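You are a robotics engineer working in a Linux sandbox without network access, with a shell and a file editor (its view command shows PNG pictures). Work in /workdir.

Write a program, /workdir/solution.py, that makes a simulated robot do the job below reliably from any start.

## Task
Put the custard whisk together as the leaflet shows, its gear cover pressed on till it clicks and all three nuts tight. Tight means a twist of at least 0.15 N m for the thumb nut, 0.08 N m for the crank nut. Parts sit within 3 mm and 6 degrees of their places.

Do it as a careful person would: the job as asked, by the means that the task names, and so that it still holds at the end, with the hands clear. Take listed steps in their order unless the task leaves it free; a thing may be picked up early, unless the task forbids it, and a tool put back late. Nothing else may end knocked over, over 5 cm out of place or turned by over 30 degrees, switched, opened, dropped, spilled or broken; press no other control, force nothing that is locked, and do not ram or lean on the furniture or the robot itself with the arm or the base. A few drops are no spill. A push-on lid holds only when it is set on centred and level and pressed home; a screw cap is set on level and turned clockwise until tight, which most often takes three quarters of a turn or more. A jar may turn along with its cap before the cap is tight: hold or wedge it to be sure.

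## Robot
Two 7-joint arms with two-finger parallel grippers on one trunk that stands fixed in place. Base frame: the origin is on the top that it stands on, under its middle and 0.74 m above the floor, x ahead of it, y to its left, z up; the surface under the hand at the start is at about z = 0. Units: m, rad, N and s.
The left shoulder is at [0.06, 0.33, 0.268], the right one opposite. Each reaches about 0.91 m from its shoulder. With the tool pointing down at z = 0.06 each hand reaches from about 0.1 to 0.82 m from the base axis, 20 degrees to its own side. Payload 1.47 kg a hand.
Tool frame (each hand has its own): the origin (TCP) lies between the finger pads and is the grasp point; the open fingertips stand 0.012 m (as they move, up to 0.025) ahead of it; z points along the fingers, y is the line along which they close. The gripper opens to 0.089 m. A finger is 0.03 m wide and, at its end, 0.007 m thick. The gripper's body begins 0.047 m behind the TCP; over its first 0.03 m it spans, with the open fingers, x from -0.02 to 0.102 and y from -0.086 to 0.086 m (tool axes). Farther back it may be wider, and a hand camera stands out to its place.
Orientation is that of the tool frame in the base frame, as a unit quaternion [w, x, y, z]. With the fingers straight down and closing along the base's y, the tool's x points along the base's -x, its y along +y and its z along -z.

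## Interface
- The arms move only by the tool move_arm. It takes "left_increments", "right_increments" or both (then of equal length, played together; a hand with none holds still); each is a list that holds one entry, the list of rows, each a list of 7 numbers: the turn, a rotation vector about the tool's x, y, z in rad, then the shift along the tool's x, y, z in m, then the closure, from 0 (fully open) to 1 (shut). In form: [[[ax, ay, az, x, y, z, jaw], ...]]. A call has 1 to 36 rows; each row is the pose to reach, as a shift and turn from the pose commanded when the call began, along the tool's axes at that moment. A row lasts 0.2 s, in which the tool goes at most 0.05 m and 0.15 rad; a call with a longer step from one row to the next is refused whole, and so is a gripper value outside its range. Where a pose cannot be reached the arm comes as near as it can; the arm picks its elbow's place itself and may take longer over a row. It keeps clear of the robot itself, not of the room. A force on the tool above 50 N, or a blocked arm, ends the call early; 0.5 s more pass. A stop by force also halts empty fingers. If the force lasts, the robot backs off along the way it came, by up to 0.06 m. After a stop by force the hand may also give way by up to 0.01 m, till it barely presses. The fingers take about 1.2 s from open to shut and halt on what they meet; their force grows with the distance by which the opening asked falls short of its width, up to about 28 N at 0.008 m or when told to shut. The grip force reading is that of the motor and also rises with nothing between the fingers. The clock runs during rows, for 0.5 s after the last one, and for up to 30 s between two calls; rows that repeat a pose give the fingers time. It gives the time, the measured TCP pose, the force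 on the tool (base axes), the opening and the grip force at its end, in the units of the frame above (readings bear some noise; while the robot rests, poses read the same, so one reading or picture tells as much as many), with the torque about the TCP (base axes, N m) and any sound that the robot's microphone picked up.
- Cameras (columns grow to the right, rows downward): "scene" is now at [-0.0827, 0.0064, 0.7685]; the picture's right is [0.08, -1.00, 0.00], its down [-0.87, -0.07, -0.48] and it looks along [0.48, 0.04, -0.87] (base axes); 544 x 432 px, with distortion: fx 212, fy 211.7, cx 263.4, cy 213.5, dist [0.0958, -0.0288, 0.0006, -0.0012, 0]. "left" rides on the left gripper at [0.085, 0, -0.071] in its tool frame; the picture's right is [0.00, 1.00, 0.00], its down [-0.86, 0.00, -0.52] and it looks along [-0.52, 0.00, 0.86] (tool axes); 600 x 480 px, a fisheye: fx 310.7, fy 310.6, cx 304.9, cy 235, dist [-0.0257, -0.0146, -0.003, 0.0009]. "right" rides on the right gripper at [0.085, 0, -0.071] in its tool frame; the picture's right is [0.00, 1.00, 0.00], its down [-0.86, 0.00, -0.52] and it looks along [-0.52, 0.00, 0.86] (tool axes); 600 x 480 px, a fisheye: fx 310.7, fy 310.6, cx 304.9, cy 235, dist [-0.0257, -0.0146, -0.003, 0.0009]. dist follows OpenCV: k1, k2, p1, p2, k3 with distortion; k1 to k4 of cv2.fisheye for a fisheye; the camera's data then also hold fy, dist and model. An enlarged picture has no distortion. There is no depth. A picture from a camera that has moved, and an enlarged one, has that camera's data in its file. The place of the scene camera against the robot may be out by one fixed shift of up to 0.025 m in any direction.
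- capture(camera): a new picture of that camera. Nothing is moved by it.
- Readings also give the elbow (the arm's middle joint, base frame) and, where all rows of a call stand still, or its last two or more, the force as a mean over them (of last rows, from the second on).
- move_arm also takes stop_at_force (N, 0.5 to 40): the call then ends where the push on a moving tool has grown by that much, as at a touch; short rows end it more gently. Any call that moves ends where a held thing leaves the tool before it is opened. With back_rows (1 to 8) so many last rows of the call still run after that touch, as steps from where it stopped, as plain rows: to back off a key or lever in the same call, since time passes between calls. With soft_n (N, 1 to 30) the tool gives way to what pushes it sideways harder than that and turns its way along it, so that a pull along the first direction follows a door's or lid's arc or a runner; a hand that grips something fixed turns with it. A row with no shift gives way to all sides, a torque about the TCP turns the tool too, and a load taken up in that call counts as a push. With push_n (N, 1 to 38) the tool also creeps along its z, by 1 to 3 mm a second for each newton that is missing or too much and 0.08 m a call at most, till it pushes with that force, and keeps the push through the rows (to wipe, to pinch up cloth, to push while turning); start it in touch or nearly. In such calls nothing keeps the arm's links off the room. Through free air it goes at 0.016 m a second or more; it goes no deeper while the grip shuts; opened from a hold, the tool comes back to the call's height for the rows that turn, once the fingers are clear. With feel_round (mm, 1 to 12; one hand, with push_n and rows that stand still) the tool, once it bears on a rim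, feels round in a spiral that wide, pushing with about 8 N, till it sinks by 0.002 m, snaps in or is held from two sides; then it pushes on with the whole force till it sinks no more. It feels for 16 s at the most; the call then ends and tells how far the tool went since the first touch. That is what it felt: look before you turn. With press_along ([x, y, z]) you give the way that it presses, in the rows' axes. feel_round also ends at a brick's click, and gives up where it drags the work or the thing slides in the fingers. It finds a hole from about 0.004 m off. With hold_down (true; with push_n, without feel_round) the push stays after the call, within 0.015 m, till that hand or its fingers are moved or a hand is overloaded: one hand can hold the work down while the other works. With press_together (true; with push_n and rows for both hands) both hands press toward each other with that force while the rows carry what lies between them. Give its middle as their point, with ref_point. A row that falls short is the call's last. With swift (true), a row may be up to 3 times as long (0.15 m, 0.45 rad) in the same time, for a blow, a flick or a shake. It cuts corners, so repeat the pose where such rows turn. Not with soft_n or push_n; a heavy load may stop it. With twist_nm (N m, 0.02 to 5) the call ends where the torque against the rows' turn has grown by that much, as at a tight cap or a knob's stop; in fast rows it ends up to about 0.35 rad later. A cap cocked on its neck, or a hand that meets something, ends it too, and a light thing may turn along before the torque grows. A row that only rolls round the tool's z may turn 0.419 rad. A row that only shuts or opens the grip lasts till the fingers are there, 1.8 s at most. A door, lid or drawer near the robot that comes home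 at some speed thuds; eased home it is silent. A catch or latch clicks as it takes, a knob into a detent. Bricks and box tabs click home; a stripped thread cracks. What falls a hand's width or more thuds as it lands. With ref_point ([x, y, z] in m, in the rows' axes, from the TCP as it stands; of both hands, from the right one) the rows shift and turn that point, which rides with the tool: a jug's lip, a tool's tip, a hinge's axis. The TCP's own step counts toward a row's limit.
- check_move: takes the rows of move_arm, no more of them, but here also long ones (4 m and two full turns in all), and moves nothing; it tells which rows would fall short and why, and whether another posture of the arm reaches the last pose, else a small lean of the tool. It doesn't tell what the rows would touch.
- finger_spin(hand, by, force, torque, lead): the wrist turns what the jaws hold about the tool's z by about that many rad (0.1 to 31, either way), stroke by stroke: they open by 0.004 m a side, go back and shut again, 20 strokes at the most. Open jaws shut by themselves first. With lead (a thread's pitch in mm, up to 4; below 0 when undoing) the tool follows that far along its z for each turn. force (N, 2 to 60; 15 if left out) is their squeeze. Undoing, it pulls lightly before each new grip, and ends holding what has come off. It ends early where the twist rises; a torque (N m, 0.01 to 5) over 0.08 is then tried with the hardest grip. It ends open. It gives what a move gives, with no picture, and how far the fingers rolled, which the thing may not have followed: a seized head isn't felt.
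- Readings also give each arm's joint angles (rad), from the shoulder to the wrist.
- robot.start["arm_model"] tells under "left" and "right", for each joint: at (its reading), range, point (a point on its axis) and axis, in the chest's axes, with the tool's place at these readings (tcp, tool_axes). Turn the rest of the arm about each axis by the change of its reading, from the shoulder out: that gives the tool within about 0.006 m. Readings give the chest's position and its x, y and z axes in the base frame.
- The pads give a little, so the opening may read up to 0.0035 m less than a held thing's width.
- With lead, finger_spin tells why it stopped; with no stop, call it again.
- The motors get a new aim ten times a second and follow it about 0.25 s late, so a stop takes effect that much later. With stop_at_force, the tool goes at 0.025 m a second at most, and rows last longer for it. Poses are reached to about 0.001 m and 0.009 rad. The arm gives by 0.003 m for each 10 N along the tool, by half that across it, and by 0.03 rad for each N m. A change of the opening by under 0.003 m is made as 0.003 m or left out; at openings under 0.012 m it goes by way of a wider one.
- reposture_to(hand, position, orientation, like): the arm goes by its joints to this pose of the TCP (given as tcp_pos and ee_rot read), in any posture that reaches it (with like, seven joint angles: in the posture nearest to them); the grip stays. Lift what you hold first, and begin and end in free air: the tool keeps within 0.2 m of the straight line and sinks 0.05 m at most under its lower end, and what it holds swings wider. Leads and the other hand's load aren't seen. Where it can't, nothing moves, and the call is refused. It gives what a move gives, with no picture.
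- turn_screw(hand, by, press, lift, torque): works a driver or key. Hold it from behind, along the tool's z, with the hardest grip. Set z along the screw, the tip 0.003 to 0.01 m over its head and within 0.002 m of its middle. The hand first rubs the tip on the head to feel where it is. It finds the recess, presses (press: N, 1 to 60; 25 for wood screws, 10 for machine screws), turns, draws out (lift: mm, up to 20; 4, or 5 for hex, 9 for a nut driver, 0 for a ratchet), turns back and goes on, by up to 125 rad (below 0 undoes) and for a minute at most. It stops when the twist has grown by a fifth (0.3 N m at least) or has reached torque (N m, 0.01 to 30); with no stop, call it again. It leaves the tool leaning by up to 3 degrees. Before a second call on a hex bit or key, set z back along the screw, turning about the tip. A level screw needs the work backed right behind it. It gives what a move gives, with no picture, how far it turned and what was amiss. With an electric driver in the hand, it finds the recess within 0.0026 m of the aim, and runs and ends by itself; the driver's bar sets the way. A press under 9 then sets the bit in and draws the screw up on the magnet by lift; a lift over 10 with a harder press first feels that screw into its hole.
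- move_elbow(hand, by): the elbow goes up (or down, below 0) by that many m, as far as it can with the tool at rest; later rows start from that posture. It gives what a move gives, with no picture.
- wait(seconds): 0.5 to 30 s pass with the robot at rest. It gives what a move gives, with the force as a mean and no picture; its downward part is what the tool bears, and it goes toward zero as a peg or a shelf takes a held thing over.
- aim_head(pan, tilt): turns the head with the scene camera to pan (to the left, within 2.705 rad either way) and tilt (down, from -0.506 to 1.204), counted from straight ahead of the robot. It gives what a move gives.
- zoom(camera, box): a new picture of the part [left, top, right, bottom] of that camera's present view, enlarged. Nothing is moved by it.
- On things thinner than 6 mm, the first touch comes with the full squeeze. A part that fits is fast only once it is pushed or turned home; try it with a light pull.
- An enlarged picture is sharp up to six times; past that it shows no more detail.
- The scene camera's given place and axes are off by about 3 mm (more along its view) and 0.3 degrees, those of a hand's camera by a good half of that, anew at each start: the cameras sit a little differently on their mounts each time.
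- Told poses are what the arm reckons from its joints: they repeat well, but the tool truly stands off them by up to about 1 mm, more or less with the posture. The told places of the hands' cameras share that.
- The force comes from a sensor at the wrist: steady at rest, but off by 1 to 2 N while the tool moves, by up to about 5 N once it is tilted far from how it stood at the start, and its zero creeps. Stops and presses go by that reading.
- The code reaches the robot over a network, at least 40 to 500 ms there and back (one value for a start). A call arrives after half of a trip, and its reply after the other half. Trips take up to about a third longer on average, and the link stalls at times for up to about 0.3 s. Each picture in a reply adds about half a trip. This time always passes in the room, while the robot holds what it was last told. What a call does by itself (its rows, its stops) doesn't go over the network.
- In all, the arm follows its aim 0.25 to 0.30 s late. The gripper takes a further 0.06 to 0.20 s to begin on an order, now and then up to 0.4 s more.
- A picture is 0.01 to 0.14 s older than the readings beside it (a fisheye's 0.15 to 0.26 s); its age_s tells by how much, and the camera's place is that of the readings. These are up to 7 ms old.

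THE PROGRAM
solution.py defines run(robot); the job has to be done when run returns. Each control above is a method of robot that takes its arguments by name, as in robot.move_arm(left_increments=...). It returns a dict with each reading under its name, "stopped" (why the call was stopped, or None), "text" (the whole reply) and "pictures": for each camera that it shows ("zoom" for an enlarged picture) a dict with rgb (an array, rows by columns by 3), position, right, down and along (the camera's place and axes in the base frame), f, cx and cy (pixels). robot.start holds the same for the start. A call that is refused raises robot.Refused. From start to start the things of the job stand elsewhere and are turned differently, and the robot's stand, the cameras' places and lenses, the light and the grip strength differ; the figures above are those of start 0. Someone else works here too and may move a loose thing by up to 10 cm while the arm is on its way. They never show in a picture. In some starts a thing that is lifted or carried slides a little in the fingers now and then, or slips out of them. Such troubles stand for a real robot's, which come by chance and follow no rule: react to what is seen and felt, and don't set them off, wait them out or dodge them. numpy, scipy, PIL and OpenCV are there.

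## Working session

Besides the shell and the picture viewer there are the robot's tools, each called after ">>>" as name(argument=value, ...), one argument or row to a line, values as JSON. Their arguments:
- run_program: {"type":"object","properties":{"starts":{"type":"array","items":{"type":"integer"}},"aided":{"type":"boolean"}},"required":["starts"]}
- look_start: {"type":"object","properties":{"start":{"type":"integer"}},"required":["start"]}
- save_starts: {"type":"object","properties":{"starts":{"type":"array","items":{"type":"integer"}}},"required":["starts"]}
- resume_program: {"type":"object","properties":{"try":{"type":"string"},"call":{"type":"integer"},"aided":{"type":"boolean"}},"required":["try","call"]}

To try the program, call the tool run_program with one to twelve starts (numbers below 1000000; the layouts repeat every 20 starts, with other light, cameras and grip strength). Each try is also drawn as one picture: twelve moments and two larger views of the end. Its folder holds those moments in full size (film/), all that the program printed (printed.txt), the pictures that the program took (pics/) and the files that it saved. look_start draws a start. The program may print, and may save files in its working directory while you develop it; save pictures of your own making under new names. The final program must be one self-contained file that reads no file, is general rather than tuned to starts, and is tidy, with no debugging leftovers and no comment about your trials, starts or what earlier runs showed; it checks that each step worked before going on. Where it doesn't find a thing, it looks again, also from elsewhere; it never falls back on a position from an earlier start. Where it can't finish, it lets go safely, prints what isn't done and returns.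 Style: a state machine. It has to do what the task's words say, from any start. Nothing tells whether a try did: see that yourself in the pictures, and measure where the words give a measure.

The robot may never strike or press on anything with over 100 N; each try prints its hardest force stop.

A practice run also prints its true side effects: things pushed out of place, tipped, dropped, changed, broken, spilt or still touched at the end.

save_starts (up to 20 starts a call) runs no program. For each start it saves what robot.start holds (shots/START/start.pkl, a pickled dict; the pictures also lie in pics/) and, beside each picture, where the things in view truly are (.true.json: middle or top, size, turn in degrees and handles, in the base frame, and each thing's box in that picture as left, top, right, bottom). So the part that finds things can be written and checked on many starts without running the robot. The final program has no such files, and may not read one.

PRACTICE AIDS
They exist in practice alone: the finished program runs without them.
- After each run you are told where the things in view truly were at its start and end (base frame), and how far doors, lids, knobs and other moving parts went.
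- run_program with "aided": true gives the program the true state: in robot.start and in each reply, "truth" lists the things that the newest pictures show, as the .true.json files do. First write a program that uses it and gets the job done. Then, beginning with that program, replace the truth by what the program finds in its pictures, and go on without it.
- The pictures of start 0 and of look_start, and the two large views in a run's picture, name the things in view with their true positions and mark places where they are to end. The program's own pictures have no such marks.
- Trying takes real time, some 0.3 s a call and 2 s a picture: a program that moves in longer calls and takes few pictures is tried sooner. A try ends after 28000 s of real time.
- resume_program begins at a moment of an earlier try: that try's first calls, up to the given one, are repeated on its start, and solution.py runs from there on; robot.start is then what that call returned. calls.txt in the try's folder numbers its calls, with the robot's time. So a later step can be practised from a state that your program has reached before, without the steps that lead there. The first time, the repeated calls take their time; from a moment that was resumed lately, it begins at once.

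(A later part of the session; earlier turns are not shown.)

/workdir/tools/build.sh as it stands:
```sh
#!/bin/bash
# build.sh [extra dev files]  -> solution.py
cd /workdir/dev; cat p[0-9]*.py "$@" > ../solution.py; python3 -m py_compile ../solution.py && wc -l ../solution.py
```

>>> run_program(
  starts=[20,29,33,37,39,21,24,28],
)

```text
start 20: the program ran to its end; ended at 855 s after 309 calls; force stops 0; side effects: none; picture: runs/013_start20/film.png
truly, at the start (base frame, m): whisk jar middle [0.262, 0.065, 0.053], turned -32.0 degrees; whisk bridge middle [0.472, 0.322, 0.039], turned -4.0 degrees; beater middle [0.323, 0.432, 0.025], turned -105.0 degrees; small gear middle [0.245, -0.097, 0.012], turned 98.0 degrees; beater middle [0.268, 0.34, 0.061], turned 90.0 degrees; small gear middle [0.271, -0.207, 0.016], turned 109.0 degrees; large gear middle [0.286, -0.401, 0.023], turned -80.0 degrees; crank middle [0.138, -0.163, 0.027], turned -131.0 degrees; thumb nut middle [0.199, 0.488, 0.009], turned -151.0 degrees; thumb nut middle [0.39, 0.425, 0.019], turned 30.0 degrees; gear cover middle [0.4, -0.224, 0.023], turned 12.0 degrees; crank nut middle [0.48, -0.315, 0.008], turned 86.0 degrees; beater board middle [0.318, 0.325, 0.014], turned -90.0 degrees; whisk leaflet middle [0.563, 0.05, 0.133], turned -90.0 degrees; gear board middle [0.298, -0.234, 0.005], turned -76.0 degrees; clamp nut middle [0.437, -0.135, 0.68], turned 90.0 degrees
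truly, at the end (base frame, m): whisk jar middle [0.261, 0.061, 0.053], turned -33.0 degrees; whisk bridge middle [0.262, 0.061, 0.113], turned -33.0 degrees; beater middle [0.23, 0.082, 0.061], turned -128.0 degrees; small gear middle [0.23, 0.082, 0.102], turned 147.0 degrees; beater middle [0.293, 0.041, 0.061], turned 57.0 degrees; small gear middle [0.292, 0.041, 0.102], turned 57.0 degrees; large gear middle [0.261, 0.061, 0.114], turned 27.0 degrees; crank middle [0.283, 0.047, 0.138], turned -33.0 degrees; thumb nut middle [0.187, 0.109, 0.107], turned 43.0 degrees; thumb nut middle [0.335, 0.013, 0.101], turned -47.0 degrees; gear cover middle [0.262, 0.061, 0.105], turned -33.0 degrees; crank nut middle [0.262, 0.061, 0.146], turned 112.0 degrees; gear board middle [0.298, -0.234, 0.005], turned -76.0 degrees; beater board middle [0.318, 0.325, 0.014], turned -90.0 degrees
The whisk is together.

start 29: the program ran to its end; ended at 155 s after 61 calls; force stops 0; side effects: cw beater0 is still touched; picture: runs/013_start29/film.png
truly, at the start (base frame, m): whisk jar middle [0.384, 0.047, 0.053], turned -89.0 degrees; whisk bridge middle [0.406, 0.435, 0.041], turned 75.0 degrees; beater middle [0.454, 0.248, 0.025], turned 80.0 degrees; small gear middle [0.19, -0.04, 0.006], turned -136.0 degrees; beater middle [0.312, 0.371, 0.061], turned 90.0 degrees; small gear middle [0.327, -0.216, 0.016], turned 108.0 degrees; large gear middle [0.413, -0.4, 0.026], turned 126.0 degrees; crank middle [0.505, -0.384, 0.026], turned 1.0 degrees; thumb nut middle [0.268, 0.104, 0.009], turned 173.0 degrees; thumb nut middle [0.404, 0.205, 0.011], turned -49.0 degrees; gear cover middle [0.437, -0.214, 0.023], turned 173.0 degrees; crank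 nut middle [0.5, -0.299, 0.011], turned -93.0 degrees; whisk leaflet middle [0.612, 0.074, 0.133], turned -88.0 degrees; gear board middle [0.366, -0.255, 0.005], turned -92.0 degrees; beater board middle [0.362, 0.356, 0.014], turned -90.0 degrees; yoke board middle [0.585, -0.24, 0.683], turned -90.0 degrees
truly, at the end (base frame, m): whisk jar middle [0.384, 0.047, 0.053], turned -89.0 degrees; whisk bridge middle [0.406, 0.435, 0.041], turned 75.0 degrees; beater middle [0.384, 0.086, 0.246], turned -88.0 degrees; small gear middle [0.19, -0.04, 0.006], turned -136.0 degrees; beater middle [0.385, 0.01, 0.061], turned -14.0 degrees; small gear middle [0.327, -0.216, 0.016], turned 108.0 degrees; large gear middle [0.413, -0.4, 0.026], turned 126.0 degrees; crank middle [0.505, -0.384, 0.026], turned 1.0 degrees; thumb nut middle [0.268, 0.104, 0.009], turned 173.0 degrees; thumb nut middle [0.404, 0.205, 0.011], turned -49.0 degrees; gear cover middle [0.437, -0.214, 0.023], turned 173.0 degrees; crank nut middle [0.5, -0.299, 0.011], turned -93.0 degrees; whisk leaflet middle [0.612, 0.074, 0.133], turned -88.0 degrees; gear board middle [0.366, -0.255, 0.005], turned -92.0 degrees; beater board middle [0.362, 0.356, 0.014], turned -90.0 degrees
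beater: it is not to be made out in the fingers
beater: there is no place to put it down
beater: there is no place to put it down
beater: there is no place to put it down
beater: there is no place to put it down
dev stop

start 33: the program ran to its end; ended at 297 s after 118 calls; force stops 0; side effects: none; picture: runs/013_start33/film.png
truly, at the start (base frame, m): whisk jar middle [0.309, 0.035, 0.053], turned -93.0 degrees; whisk bridge middle [0.322, 0.405, 0.041], turned -85.0 degrees; beater middle [0.389, 0.237, 0.019], turned -180.0 degrees; small gear middle [0.181, 0.08, 0.006], turned -134.0 degrees; beater middle [0.218, 0.34, 0.061], turned 90.0 degrees; small gear middle [0.286, -0.241, 0.016], turned -97.0 degrees; large gear middle [0.401, -0.336, 0.023], turned 7.0 degrees; crank middle [0.171, -0.403, 0.012], turned -17.0 degrees; thumb nut middle [0.326, 0.21, 0.019], turned -3.0 degrees; thumb nut middle [0.127, 0.211, 0.009], turned 144.0 degrees; gear cover middle [0.114, -0.108, 0.019], turned 150.0 degrees; crank nut middle [0.305, -0.423, 0.008], turned -26.0 degrees; whisk leaflet middle [0.524, 0.005, 0.133], turned -93.0 degrees; gear board middle [0.261, -0.223, 0.005], turned -91.0 degrees; yoke board middle [0.485, -0.24, 0.683], turned -90.0 degrees; clamp nut middle [0.387, -0.135, 0.68], turned 90.0 degrees
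truly, at the end (base frame, m): whisk jar middle [0.309, 0.035, 0.053], turned -93.0 degrees; whisk bridge middle [0.322, 0.405, 0.041], turned -85.0 degrees; beater middle [0.389, 0.237, 0.019], turned -180.0 degrees; small gear middle [0.181, 0.08, 0.006], turned -134.0 degrees; beater middle [0.307, -0.003, 0.061], turned -3.0 degrees; small gear middle [0.286, -0.241, 0.016], turned -97.0 degrees; large gear middle [0.401, -0.336, 0.023], turned 7.0 degrees; crank middle [0.171, -0.403, 0.012], turned -17.0 degrees; thumb nut middle [0.326, 0.21, 0.019], turned -3.0 degrees; thumb nut middle [0.127, 0.211, 0.009], turned 144.0 degrees; gear cover middle [0.114, -0.108, 0.019], turned 150.0 degrees; crank nut middle [0.305, -0.423, 0.008], turned -26.0 degrees; beater board middle [0.268, 0.325, 0.014], turned -90.0 degrees
beater: the beater is not where it was
beater: the beater is not where it was
beater: the beater is not where it was
beater: the beater is not where it was
beater: the beater is not where it was
beater: the beater is not where it was
beater: the beater is not where it was
beater: the beater is not where it was
beater: the beater is not where it was
dev stop

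start 37: the program ran to its end; ended at 177 s after 75 calls; force stops 0; side effects: none; picture: runs/013_start37/film.png
truly, at the start (base frame, m): whisk jar middle [0.31, 0.052, 0.053], turned 172.0 degrees; whisk bridge middle [0.451, 0.37, 0.04], turned -179.0 degrees; beater middle [0.485, 0.305, 0.051], turned 5.0 degrees; small gear middle [0.274, -0.145, 0.016], turned -106.0 degrees; beater middle [0.302, 0.277, 0.025], turned 39.0 degrees; small gear middle [0.285, -0.203, 0.016], turned -67.0 degrees; large gear middle [0.28, -0.398, 0.018], turned -15.0 degrees; crank middle [0.144, -0.179, 0.012], turned 82.0 degrees; thumb nut middle [0.163, -0.036, 0.009], turned -14.0 degrees; thumb nut middle [0.272, 0.484, 0.009], turned 157.0 degrees; gear cover middle [0.435, -0.258, 0.022], turned -32.0 degrees; crank nut middle [0.29, -0.097, 0.018], turned 136.0 degrees; whisk leaflet middle [0.567, 0.059, 0.133], turned -89.0 degrees; gear board middle [0.309, -0.218, 0.005], turned -93.0 degrees; beater board middle [0.308, 0.316, 0.014], turned -92.0 degrees; basket board middle [0.535, 0.34, 0.665], turned -90.0 degrees
truly, at the end (base frame, m): whisk jar middle [0.31, 0.052, 0.053], turned 172.0 degrees; whisk bridge middle [0.451, 0.37, 0.04], turned -179.0 degrees; beater middle [0.346, 0.047, 0.061], turned -112.0 degrees; small gear middle [0.274, -0.145, 0.016], turned -106.0 degrees; beater middle [0.273, 0.057, 0.061], turned -67.0 degrees; small gear middle [0.285, -0.203, 0.016], turned -67.0 degrees; large gear middle [0.28, -0.398, 0.018], turned -15.0 degrees; crank middle [0.144, -0.179, 0.012], turned 82.0 degrees; thumb nut middle [0.163, -0.036, 0.009], turned -14.0 degrees; thumb nut middle [0.272, 0.484, 0.009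], turned 157.0 degrees; gear cover middle [0.435, -0.258, 0.022], turned -32.0 degrees; crank nut middle [0.29, -0.097, 0.018], turned 136.0 degrees; beater board middle [0.308, 0.316, 0.014], turned -92.0 degrees; whisk leaflet middle [0.567, 0.059, 0.133], turned -89.0 degrees; gear board middle [0.309, -0.218, 0.005], turned -93.0 degrees
beater: the right arm did not get where it was sent (None)
bridge: the right arm did not get where it was sent (None)
bridge: the right arm did not get where it was sent (None)
bridge: the right arm did not get where it was sent (None)
bridge: the right arm did not get where it was sent (None)
bridge: the right arm did not get where it was sent (None)
dev stop

start 39: the program ran to its end; ended at 917 s after 307 calls; force stops 0; side effects: none; picture: runs/013_start39/film.png
truly, at the start (base frame, m): whisk jar middle [0.397, 0.01, 0.053], turned -100.0 degrees; whisk bridge middle [0.419, 0.393, 0.041], turned -177.0 degrees; beater middle [0.216, 0.357, 0.022], turned 2.0 degrees; small gear middle [0.27, -0.162, 0.016], turned -77.0 degrees; beater middle [0.331, 0.26, 0.025], turned -99.0 degrees; small gear middle [0.318, -0.293, 0.016], turned -143.0 degrees; large gear middle [0.355, -0.372, 0.028], turned 159.0 degrees; crank middle [0.466, -0.343, 0.03], turned 32.0 degrees; thumb nut middle [0.281, 0.185, 0.019], turned 95.0 degrees; thumb nut middle [0.263, 0.433, 0.012], turned -168.0 degrees; gear cover middle [0.424, -0.212, 0.023], turned -89.0 degrees; crank nut middle [0.407, -0.463, 0.008], turned 11.0 degrees; gear board middle [0.36, -0.273, 0.005], turned -89.0 degrees; whisk leaflet middle [0.623, 0.021, 0.133], turned -92.0 degrees; beater board middle [0.356, 0.29, 0.014], turned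 -81.0 degrees
truly, at the end (base frame, m): whisk jar middle [0.397, 0.011, 0.053], turned -100.0 degrees; whisk bridge middle [0.397, 0.01, 0.113], turned 80.0 degrees; beater middle [0.404, 0.047, 0.061], turned -7.0 degrees; small gear middle [0.404, 0.047, 0.102], turned -99.0 degrees; beater middle [0.391, -0.026, 0.061], turned -15.0 degrees; small gear middle [0.391, -0.026, 0.102], turned -10.0 degrees; large gear middle [0.398, 0.01, 0.114], turned -40.0 degrees; crank middle [0.402, 0.036, 0.138], turned 79.0 degrees; thumb nut middle [0.381, -0.076, 0.101], turned -33.0 degrees; thumb nut middle [0.413, 0.097, 0.107], turned 123.0 degrees; gear cover middle [0.397, 0.01, 0.105], turned 79.0 degrees; crank nut middle [0.407, -0.463, 0.008], turned 11.0 degrees; whisk leaflet middle [0.623, 0.021, 0.133], turned -92.0 degrees; beater board middle [0.356, 0.29, 0.014], turned -81.0 degrees; gear board middle [0.36, -0.273, 0.005], turned -89.0 degrees
beater: the right arm has no clear way
crank nut: the right arm has no clear way
crank nut: the right arm has no clear way
crank nut: the right arm has no clear way
crank nut: the right arm has no clear way
crank nut: the right arm has no clear way
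dev stop

start 21: the program ran to its end; ended at 722 s after 253 calls; force stops 0; side effects: cw pinion0 is still touched; picture: runs/013_start21/film.png
truly, at the start (base frame, m): whisk jar middle [0.239, 0.089, 0.053], turned 12.0 degrees; whisk bridge middle [0.397, 0.476, 0.04], turned -9.0 degrees; beater middle [0.188, 0.239, 0.051], turned 164.0 degrees; small gear middle [0.08, -0.068, 0.006], turned 165.0 degrees; beater middle [0.231, 0.382, 0.061], turned 126.0 degrees; small gear middle [0.218, -0.124, 0.016], turned 96.0 degrees; large gear middle [0.341, -0.304, 0.028], turned -160.0 degrees; crank middle [0.303, -0.37, 0.02], turned -11.0 degrees; thumb nut middle [0.155, 0.473, 0.019], turned 96.0 degrees; thumb nut middle [0.205, 0.564, 0.009], turned 91.0 degrees; gear cover middle [0.328, -0.137, 0.023], turned 143.0 degrees; crank nut middle [0.409, -0.248, 0.008], turned 63.0 degrees; whisk leaflet middle [0.531, 0.097, 0.133], turned -89.0 degrees; beater board middle [0.265, 0.396, 0.014], turned -89.0 degrees; basket board middle [0.485, 0.39, 0.665], turned -90.0 degrees; strainer disc middle [0.41, 0.315, 0.68], turned 90.0 degrees
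truly, at the end (base frame, m): whisk jar middle [0.238, 0.091, 0.053], turned 11.0 degrees; whisk bridge middle [0.238, 0.091, 0.113], turned -169.0 degrees; beater middle [0.201, 0.084, 0.061], turned -170.0 degrees; small gear middle [0.14, -0.15, 0.25], turned 137.0 degrees; beater middle [0.274, 0.098, 0.061], turned 114.0 degrees; small gear middle [0.2, 0.084, 0.102], turned 100.0 degrees; large gear middle [0.341, -0.304, 0.028], turned -160.0 degrees; crank middle [0.303, -0.37, 0.02], turned -11.0 degrees; thumb nut middle [0.151, 0.074, 0.101], turned 41.0 degrees; thumb nut middle [0.324, 0.107, 0.107], turned -35.0 degrees; gear cover middle [0.328, -0.137, 0.023], turned 143.0 degrees; crank nut middle [0.409, -0.248, 0.008], turned 63.0 degrees; gear board middle [0.268, -0.175, 0.005], turned -90.0 degrees
beater: the beater is not where it was
bridge: the bridge does not lie as it did
bridge: it does not go into its seat
bridge: the bridge is not where it was
small gear: the left arm did not get where it was sent (None)
small gear: the left arm did not get where it was sent (None)
small gear: the left arm did not get where it was sent (None)
small gear: the left arm did not get where it was sent (None)
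small gear: the left arm did not get where it was sent (None)
dev stop

start 24: the program ran to its end; ended at 700 s after 217 calls; force stops 0; side effects: cw bridge is still touched; cw nut1 does not stay where it was left; picture: runs/013_start24/film.png
truly, at the start (base frame, m): whisk jar middle [0.409, 0.104, 0.053], turned -103.0 degrees; whisk bridge middle [0.219, 0.496, 0.039], turned 74.0 degrees; beater middle [0.222, 0.171, 0.051], turned 108.0 degrees; small gear middle [0.537, -0.177, 0.006], turned -103.0 degrees; beater middle [0.347, 0.375, 0.025], turned 28.0 degrees; small gear middle [0.343, -0.185, 0.016], turned -95.0 degrees; large gear middle [0.386, -0.077, 0.028], turned 153.0 degrees; crank middle [0.41, -0.348, 0.02], turned 102.0 degrees; thumb nut middle [0.508, 0.35, 0.009], turned -103.0 degrees; thumb nut middle [0.451, 0.311, 0.019], turned -99.0 degrees; gear cover middle [0.194, -0.103, 0.013], turned 97.0 degrees; crank nut middle [0.199, 0.005, 0.008], turned -154.0 degrees; gear board middle [0.368, -0.175, 0.005], turned -90.0 degrees; whisk leaflet middle [0.624, 0.128, 0.133], turned -90.0 degrees; beater board middle [0.347, 0.386, 0.014], turned -94.0 degrees
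truly, at the end (base frame, m): whisk jar middle [0.4, 0.11, 0.054], turned -113.0 degrees; whisk bridge middle [0.401, 0.111, 0.115], turned 68.0 degrees; beater middle [0.386, 0.075, 0.063], turned 173.0 degrees; small gear middle [0.537, -0.177, 0.006], turned -103.0 degrees; beater middle [0.415, 0.144, 0.062], turned 7.0 degrees; small gear middle [0.343, -0.185, 0.016], turned -95.0 degrees; large gear middle [0.386, -0.077, 0.028], turned 153.0 degrees; crank middle [0.41, -0.348, 0.02], turned 102.0 degrees; thumb nut middle [0.401, 0.329, 0.023], turned -2.0 degrees; thumb nut middle [0.367, 0.03, 0.104], turned 67.0 degrees; gear cover middle [0.194, -0.103, 0.013], turned 97.0 degrees; crank nut middle [0.199, 0.005, 0.008], turned -154.0 degrees; beater board middle [0.347, 0.386, 0.014], turned -94.0 degrees; whisk leaflet middle [0.624, 0.128, 0.133], turned -90.0 degrees; gear board middle [0.368, -0.175, 0.005], turned -90.0 degrees
beater: the beater does not lie as it did
beater: the beater is not where it was
thumb nut: it cannot be mounted as it is held
thumb nut: the hand met something on its way down
thumb nut: the left arm did not get where it was sent (None)
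thumb nut: the left arm did not get where it was sent (None)
dev stop

start 28: the program ran to its end; ended at 204 s after 73 calls; force stops 0; side effects: none; picture: runs/013_start28/film.png
truly, at the start (base frame, m): whisk jar middle [0.413, 0.101, 0.053], turned -79.0 degrees; whisk bridge middle [0.51, 0.439, 0.04], turned -11.0 degrees; beater middle [0.417, 0.292, 0.025], turned 8.0 degrees; small gear middle [0.434, -0.309, 0.016], turned 69.0 degrees; beater middle [0.389, 0.35, 0.025], turned 8.0 degrees; small gear middle [0.339, -0.166, 0.016], turned 172.0 degrees; large gear middle [0.301, -0.281, 0.028], turned 78.0 degrees; crank middle [0.411, -0.124, 0.03], turned 80.0 degrees; thumb nut middle [0.52, 0.343, 0.009], turned 157.0 degrees; thumb nut middle [0.214, 0.256, 0.009], turned -91.0 degrees; gear cover middle [0.513, -0.213, 0.018], turned -87.0 degrees; crank nut middle [0.243, -0.068, 0.018], turned -163.0 degrees; gear board middle [0.368, -0.186, 0.005], turned -87.0 degrees; whisk leaflet middle [0.621, 0.087, 0.133], turned -90.0 degrees; beater board middle [0.368, 0.375, 0.014], turned -90.0 degrees
truly, at the end (base frame, m): whisk jar middle [0.413, 0.101, 0.053], turned -79.0 degrees; whisk bridge middle [0.51, 0.439, 0.04], turned -11.0 degrees; beater middle [0.421, 0.064, 0.061], turned 102.0 degrees; small gear middle [0.434, -0.309, 0.016], turned 69.0 degrees; beater middle [0.16, 0.567, 0.015], turned -90.0 degrees; small gear middle [0.339, -0.166, 0.016], turned 172.0 degrees; large gear middle [0.301, -0.281, 0.028], turned 78.0 degrees; crank middle [0.411, -0.124, 0.03], turned 80.0 degrees; thumb nut middle [0.52, 0.343, 0.009], turned 157.0 degrees; thumb nut middle [0.214, 0.256, 0.009],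 turned -91.0 degrees; gear cover middle [0.513, -0.213, 0.018], turned -87.0 degrees; crank nut middle [0.243, -0.068, 0.018], turned -163.0 degrees; beater board middle [0.368, 0.375, 0.014], turned -90.0 degrees; gear board middle [0.368, -0.186, 0.005], turned -87.0 degrees
beater: the beater does not lie as it did
beater: the left arm did not get where it was sent (None)
beater: the left arm did not get where it was sent (None)
beater: the left arm has no clear way
beater: the left arm has no clear way
dev stop
```

```bash
cd /workdir; ls; ls runs | tail -20; wc -l dev/*.py; cat /tmp/opt.py; cat tools/lg.py; cat tools/dev.sh
```

```text
__pycache__
dev
pics
runs
shots
solution.py
start0
tools
v
007_start6
007_start9
008_start10
008_start18
008_start3
009_start10
010_start10
010_start14
010_start18
010_start3
011_start10
012_start10
013_start20
013_start21
013_start24
013_start28
013_start29
013_start33
013_start37
013_start39
    52 dev/exp_arm.py
    94 dev/lib.py
    32 dev/models_fit.py
   122 dev/p0_head.py
   123 dev/p1_shape.py
   171 dev/p1b_parts.py
   233 dev/p2_vision.py
   201 dev/p3_arm.py
   295 dev/p4_table.py
   284 dev/p5_plan.py
   550 dev/p6_job.py
    32 dev/shim.py
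    18 dev/x_exp.py
    64 dev/x_run.py
    22 dev/x_survey.py
  2293 total
SPIN=1
_screw=Job.screw
def screw(self):
    global SPIN_BY
    full=self.step is self.steps[3]; SPIN_BY=31 if full else 1
    nxt=_screw(self); SPIN_BY=1
    if full:
        arm=self.arm; arm.set_opening(0.0); P0=arm.pose.copy(); r=self.robot.wait(seconds=1); m0=r[arm.side+'_moment'][2]; out=[]
        for a in [-0.03]*4+[0.03]*12:
            arm.aim=arm.pose; r=arm.play([arm.aim@spin(a)]*2); out.append((rotvec_of(inverse(P0)@arm.pose)[2],r[arm.side+'_moment'][2]-m0))
        say('   TWIST grip %.1f'%r[arm.side+'_finger_force'],' '.join('%.2f:%.2f'%o for o in out))
    return nxt
Job.screw=screw
STOP=lambda job,state: job.step.setbacks>4
# lg.py run [from-pattern [n]]: compact log
import sys,re
L=open(f'/workdir/runs/{sys.argv[1]}/log.txt').read().split('\n')
L=[l for l in L if ' zoom ' not in l]
def c(l):
    l=re.sub(r"'press_along': \[[^]]*\]",'',l); l=re.sub(r"; the commanded pose[^\"']*(row's line, as far along as the tool got)?",'',l)
    l=l.replace('the force on the tool changed by as much as was asked','force').replace("'stop_at_force'","saf"); l=re.sub(r' dt[0-9.]+','',l); l=re.sub(r' +',' ',l); l=re.sub(r'^\[ *\d+\] ','',l)
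    return l[:260]
if len(sys.argv)>2:
    a,b=map(int,sys.argv[2].split('-')); n=0
    for l in L:
        m=re.search(r'#(\d+) |call (\d+)',l)
        if m: n=int(m.group(1) or m.group(2))
        if a<=n<=b: print(c(l))
else:
    n=0
    for l in L:
        m=re.search(r'#(\d+) |call (\d+)',l)
        if m: n=int(m.group(1) or m.group(2))
        if re.search(r'!!!|TWIST|fitting False|feel_round|Traceback|Error|finger_spin.*stopped',l): print(n,c(l)[:230])
#!/bin/bash
# dev.sh 'python options'  -> dev build of solution.py
cd /workdir; tools/build.sh shim.py x_run.py >/dev/null; python3 - "$1" <<'F'
import sys; s=open('solution.py').read(); open('solution.py','w').write(s.replace('#OPTIONS',sys.argv[1]))
F
python3 -m py_compile solution.py; wc -l solution.py
```

```bash
cd /workdir; cat dev/p0_head.py dev/p3_arm.py
```

```text
"""Assembles the custard whisk with two arms.

Each part is found by its colour, measured by fitting its edges in the hand cameras' pictures, stood
upright if need be, measured again in the fingers and set in its place by sight and touch.
"""
import itertools
from dataclasses import dataclass, field
from functools import lru_cache

import cv2
import numpy as np
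from scipy.spatial import ConvexHull, cKDTree
from scipy.spatial.transform import Rotation

MM = 1e-3
DEG = np.pi / 180
EX, EY, EZ = np.eye(3)


class Trouble(Exception):
    """A step did not work; the state machine decides what to do about it."""


# ---------------------------------------------------------------------------------------------
# Rigid motions (4 x 4 matrices)
# ---------------------------------------------------------------------------------------------

def unit(v):
    return v / (np.linalg.norm(v, axis=-1, keepdims=True) + 1e-12)


def norm(v):
    return float(np.linalg.norm(v))


def wrap(angle, period=2 * np.pi):
    return (angle + period / 2) % period - period / 2


def turn(rotvec):
    pose = np.eye(4)
    pose[:3, :3] = cv2.Rodrigues(np.array(rotvec, float))[0]
    return pose


def shift(vector):
    pose = np.eye(4)
    pose[:3, 3] = vector
    return pose


def spin(angle):
    return turn(EZ * angle)


def frame(x, y, z, position):
    return shift(position) @ turn(Rotation.from_matrix(np.c_[x, y, z]).as_rotvec())


def placed(pose, position):
    pose = pose.copy()
    pose[:3, 3] = position
    return pose


def inverse(pose):
    result = np.eye(4)
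    result[:3, :3] = pose[:3, :3].T
    result[:3, 3] = -pose[:3, :3].T @ pose[:3, 3]
    return result


def apply(pose, points):
    return np.asarray(points) @ pose[:3, :3].T + pose[:3, 3]


def rotvec_of(pose):
    sine = np.array([pose[2, 1] - pose[1, 2], pose[0, 2] - pose[2, 0], pose[1, 0] - pose[0, 1]]) / 2
    cosine = (pose[0, 0] + pose[1, 1] + pose[2, 2] - 1) / 2
    if cosine < -0.99:
        return Rotation.from_matrix(pose[:3, :3]).as_rotvec()
    return sine / (norm(sine) + 1e-15) * np.arctan2(norm(sine), cosine)


def angle_between(a, b):
    return float(np.arctan2(norm(np.cross(a, b)), np.dot(a, b)))


def swing(a, b):
    """The rotation vector of the least turn that takes direction a to direction b."""
    axis = np.cross(a, b)
    if norm(axis) < 1e-9:
        axis = np.cross(a, EX if abs(a[0]) < 0.9 else EY)
    return unit(axis) * angle_between(a, b)


def tilt_of(pose):
    return angle_between(pose[:3, 2], EZ)


def yaw_of(pose):
    level = turn(swing(pose[:3, 2], EZ)) @ pose
    return float(np.arctan2(level[1, 0], level[0, 0]))


def heading(angle):
    return np.array([np.cos(angle), np.sin(angle), 0.0])


def gap_between(a, b):
    """Distance and angle between two poses."""
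    return norm(a[:3, 3] - b[:3, 3]), norm(rotvec_of(inverse(a) @ b))


FINGERS_DOWN = np.diag([-1.0, 1.0, -1.0, 1.0])


def tool_pose(position, yaw=0.0, pitch=0.0):
    """The tool pointing down; with pitch, its fingers lean away from the camera's side."""
    return shift(position) @ spin(yaw) @ FINGERS_DOWN @ turn(-EY * pitch)


# ---------------------------------------------------------------------------------------------
# Arms
# ---------------------------------------------------------------------------------------------

class Kinematics:
    """The arm's joints, to foresee which poses it reaches and which way its wrist has to turn."""

    def __init__(self, start, side):
        model = start["arm_model"][side]
        chest = shift(start["chest position"])
        self.at = np.array(model["at"])
        self.limits = np.array(model["range"])
        self.points = apply(chest, model["point"])
        self.axes = unit(np.array(model["axis"]))
        self.tool = chest @ frame(*model["tool_axes"], model["tcp"])
        self.shoulder = self.points[1]

    def chain(self, joints):
        """The tool's pose, and each joint's point and axis."""
        rot, offset = np.eye(3), np.zeros(3)
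        points, axes = np.empty((7, 3)), np.empty((7, 3))
        for i in range(7):
            points[i], axes[i] = rot @ self.points[i] + offset, rot @ self.axes[i]
            rot = rot @ cv2.Rodrigues(self.axes[i] * (joints[i] - self.at[i]))[0]
            offset = points[i] - rot @ self.points[i]
        pose = np.eye(4)
        pose[:3, :3] = rot
        return placed(pose, offset) @ self.tool, points, axes

    def follow(self, pose, joints, rounds=8):
        """Joints for a pose near the given joints' own, with the elbow drawn upright; None if there are none."""
        joints = np.array(joints, float)
        for _ in range(rounds):
            tool, points, axes = self.chain(joints)
            error = np.r_[pose[:3, 3] - tool[:3, 3], 0.3 * rotvec_of(pose @ tool.T)]
            jacobian = np.vstack([np.cross(axes, tool[:3, 3] - points).T, 0.3 * axes.T])
            solve = jacobian.T @ np.linalg.inv(jacobian @ jacobian.T + 1e-4 * np.eye(6))
            wish = np.zeros(7)
            wish[2] = -0.5 * joints[2]
            step = solve @ error + wish - solve @ (jacobian @ wish)
            joints += step * min(1.0, 0.6 / (np.abs(step).max() + 1e-9))
            if norm(error) < 2e-3 and np.abs(step).max() < 0.03:
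                break
        return joints if norm(error) < 5e-3 else None

    def posture(self, pose):
        """The arm's natural joints for a pose, or None."""
        wrist = pose[:3, 3] - 0.25 * pose[:3, 2] - self.shoulder
        joints = np.array([self.axes[0][2] * np.arctan2(wrist[1], wrist[0]), -0.3, 0, 2.4, 0, 1.0, 0])
        tool, _, axes = self.chain(joints)
        aligned = turn(swing(tool[:3, 2], pose[:3, 2])) @ tool
        joints[6] = rotvec_of(pose @ aligned.T) @ pose[:3, 2] * np.sign(axes[6] @ tool[:3, 2])
        joints = self.follow(pose, joints, 25)
        return None if joints is None else np.r_[joints[:6], wrap(joints[6])]

    def margin(self, joints):
        """How far the nearest joint is from its limit."""
        if joints is None:
            return -1.0
        return float(np.minimum(joints - self.limits[:, 0], self.limits[:, 1] - joints).min())


def glide(start, goal, step=0.04, roll=0.0, round_about=None):
    """Poses from start to goal, straight or round a vertical axis; lean and roll change evenly."""
    leans = [swing(-EZ, pose[:3, 2]) for pose in (start, goal)]
    yaws = [yaw_of(turn(-lean) @ pose @ FINGERS_DOWN) for lean, pose in zip(leans, (start, goal))]
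    rolled = roll + wrap(yaws[1] - yaws[0] - roll)
    swept = np.hypot(rolled, norm(leans[1] - leans[0]))
    shares = np.linspace(0, 1, 30)[:, None]
    track = start[:3, 3] + (goal[:3, 3] - start[:3, 3]) * shares
    if round_about is not None:
        ends = np.log([complex(*(pose[:2, 3] - round_about[:2])) for pose in (start, goal)])
        arc = np.exp(ends[0] + (ends[1] - ends[0]) * shares[:, 0])
        track[:, :2] = round_about[:2] + np.c_[arc.real, arc.imag]
    length = 29 * np.linalg.norm(np.diff(track, axis=0), axis=1).max()
    count = int(np.ceil(max(length / step, swept / min(0.13, step * 6), 1)))
    return [shift([np.interp(s, shares[:, 0], column) for column in track.T])
            @ turn(leans[0] + (leans[1] - leans[0]) * s) @ spin(yaws[0] + rolled * s) @ FINGERS_DOWN
            for s in np.arange(1, count + 1) / count]


def camera_pose(picture):
    return frame(picture["right"], picture["down"], picture["along"], picture["position"])


GIVE = 0.4 * MM  # how far the arm yields to each newton


class Arm:
    """One arm with its gripper and camera; aim is its commanded pose, as nearly as that can be told."""

    def __init__(self, robot, side):
        self.robot, self.side = robot, side
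        self.kinematics = Kinematics(robot.start, side)
        self.lens = robot.start["pictures"][side]
        self.read(robot.start)
        self.mount = self.told_mount = inverse(self.pose) @ camera_pose(self.lens)
        self.asked = min(self.opening, WIDEST)
        self.white = self.load = self.grip = None

    def read(self, reply):
        w, x, y, z = reply[self.side + "_ee_rot"]
        self.pose = shift(reply[self.side + "_tcp_pos"]) @ turn(Rotation.from_quat([x, y, z, w]).as_rotvec())
        self.joints = np.array(reply[self.side + "_joint angles"])
        self.opening = reply[self.side + "_opening"]
        self.aim = self.pose
        return reply

    @property
    def place(self):
        return self.pose[:3, 3].copy()

    def rows(self, poses):
        closure = float(np.clip(1 - self.asked / WIDEST, 0, 1))
        rows, rotvec = [], np.zeros(3)
        for pose in poses:
            step = inverse(self.aim) @ pose
            short = rotvec_of(step)
            rotvec = min(short, short - 2 * np.pi * unit(short), key=lambda option: norm(option - rotvec))
            rows.append([*map(float, rotvec), *map(float, step[:3, 3]), closure])
        return {self.side + "_increments": [rows]}

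    def play(self, poses, **options):
        """One call, whatever comes of it."""
        if max(np.divide(gap_between(self.aim, poses[0]), (0.049, 0.148))) > 1:
            poses = glide(self.aim, poses[0])[:-1] + poses
        reply = self.read(self.robot.move_arm(**self.rows(poses[:36]), **options))
        if reply["stopped"]:
            return reply
        if "push_n" in options:
            self.aim = shift(-GIVE * np.array(reply[self.side + "_ft_force"])) @ self.pose
        elif gap_between(self.pose, poses[-1])[0] < 2.5 * MM:
            self.aim = placed(self.pose, 0.7 * poses[-1][:3, 3] + 0.3 * self.place)
        return reply

    def follow(self, poses):
        """Goes through poses in free air."""
        for first in range(0, len(poses), 20):
            part = poses[first:first + 20]
            stopped = self.play(part)["stopped"]
            distance, angle = gap_between(self.pose, part[-1])
            if stopped or distance > 12 * MM or angle > 4 * DEG:
                raise Trouble(f"the {self.side} arm did not get where it was sent ({stopped})")

    def settle(self, pose, within=0.8 * MM):
        """Goes to a pose close by, and once more if the joints' play has left it too far off."""
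        self.follow(glide(self.aim, pose, 0.015) + [pose])
        if gap_between(self.pose, pose)[0] > within:
            self.follow([pose, pose])

    def feel(self, pose, force, step=2 * MM):
        """Goes slowly to a pose close by, or till it touches."""
        step = max(step, gap_between(self.aim, pose)[0] / 32)
        return self.play(glide(self.aim, pose, step) + [pose], stop_at_force=force)

    def set_opening(self, width):
        self.asked = width
        self.play([self.aim])

    def pixel_of(self, points):
        """Where points show in the hand camera's whole picture."""
        local = apply(inverse(self.pose @ self.mount), points)
        angle = np.arctan2(np.linalg.norm(local[..., :2], axis=-1), local[..., 2])[..., None]
        bent = angle * (1 + self.lens["dist"][0] * angle ** 2 + self.lens["dist"][1] * angle ** 4)
        return np.array([self.lens["cx"], self.lens["cy"]]) + self.lens["f"] * bent * unit(local[..., :2])

    def picture(self, box):
        shot = self.robot.zoom(camera=self.side, box=[int(side) for side in box])["pictures"]["zoom"]
        self.pose = placed(camera_pose(shot) @ inverse(self.told_mount), self.place)
        return View(shot["rgb"], self.pose @ self.mount, shot["f"], (shot["cx"], shot["cy"]),
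                    [(hand_shape(round(self.opening / MM)), self.pose)], self.white)

    def picture_of(self, points, border=8 * MM):
        """An enlarged picture that takes in these points."""
        pixels = self.pixel_of(np.vstack([np.reshape(points, (-1, 3)) + border * way for way in (*np.eye(3), *-np.eye(3))]))
        size = np.array(self.lens["rgb"].shape[1::-1])
        pixels = np.clip(pixels, 0, size)
        half = np.minimum(max(np.ptp(pixels, axis=0).max(), 100), size) / 2
        middle = np.clip((pixels.min(0) + pixels.max(0)) / 2, half, size - half)
        return self.picture([*(middle - half), *(middle + half)])

    def calibrate(self):
        """Finds how the camera really sits on the hand, by the outline of the open fingers."""
        views = []
        for box in ([110, 270, 230, 410], [385, 270, 505, 410]):
            view = self.picture(box)
            grey = cv2.GaussianBlur(view.rgb, (0, 0), 1).max(2)
            dark, light = np.percentile(grey, (20, 70))
            outline = np.interp(grey, (0.65 * dark + 0.35 * light, 0.35 * dark + 0.65 * light + 1), (0, 200))
            views.append(View(np.dstack([outline] * 3), view.camera, view.focal, view.centre))
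        pose = self.pose
        for reach in (6 * MM, 1.5 * MM):
            fit = fit_edges(finger_outline(), pose, views, reach, (4 * MM, 0.15 * DEG))
            pose = fit.pose
        note("fingers", Fit(inverse(self.pose) @ pose, fit.scores, fit.lengths, fit.slips))
        if fit.scores.min() < 0.35:
            return False
        self.mount = inverse(pose) @ self.pose @ self.mount
        return True
```

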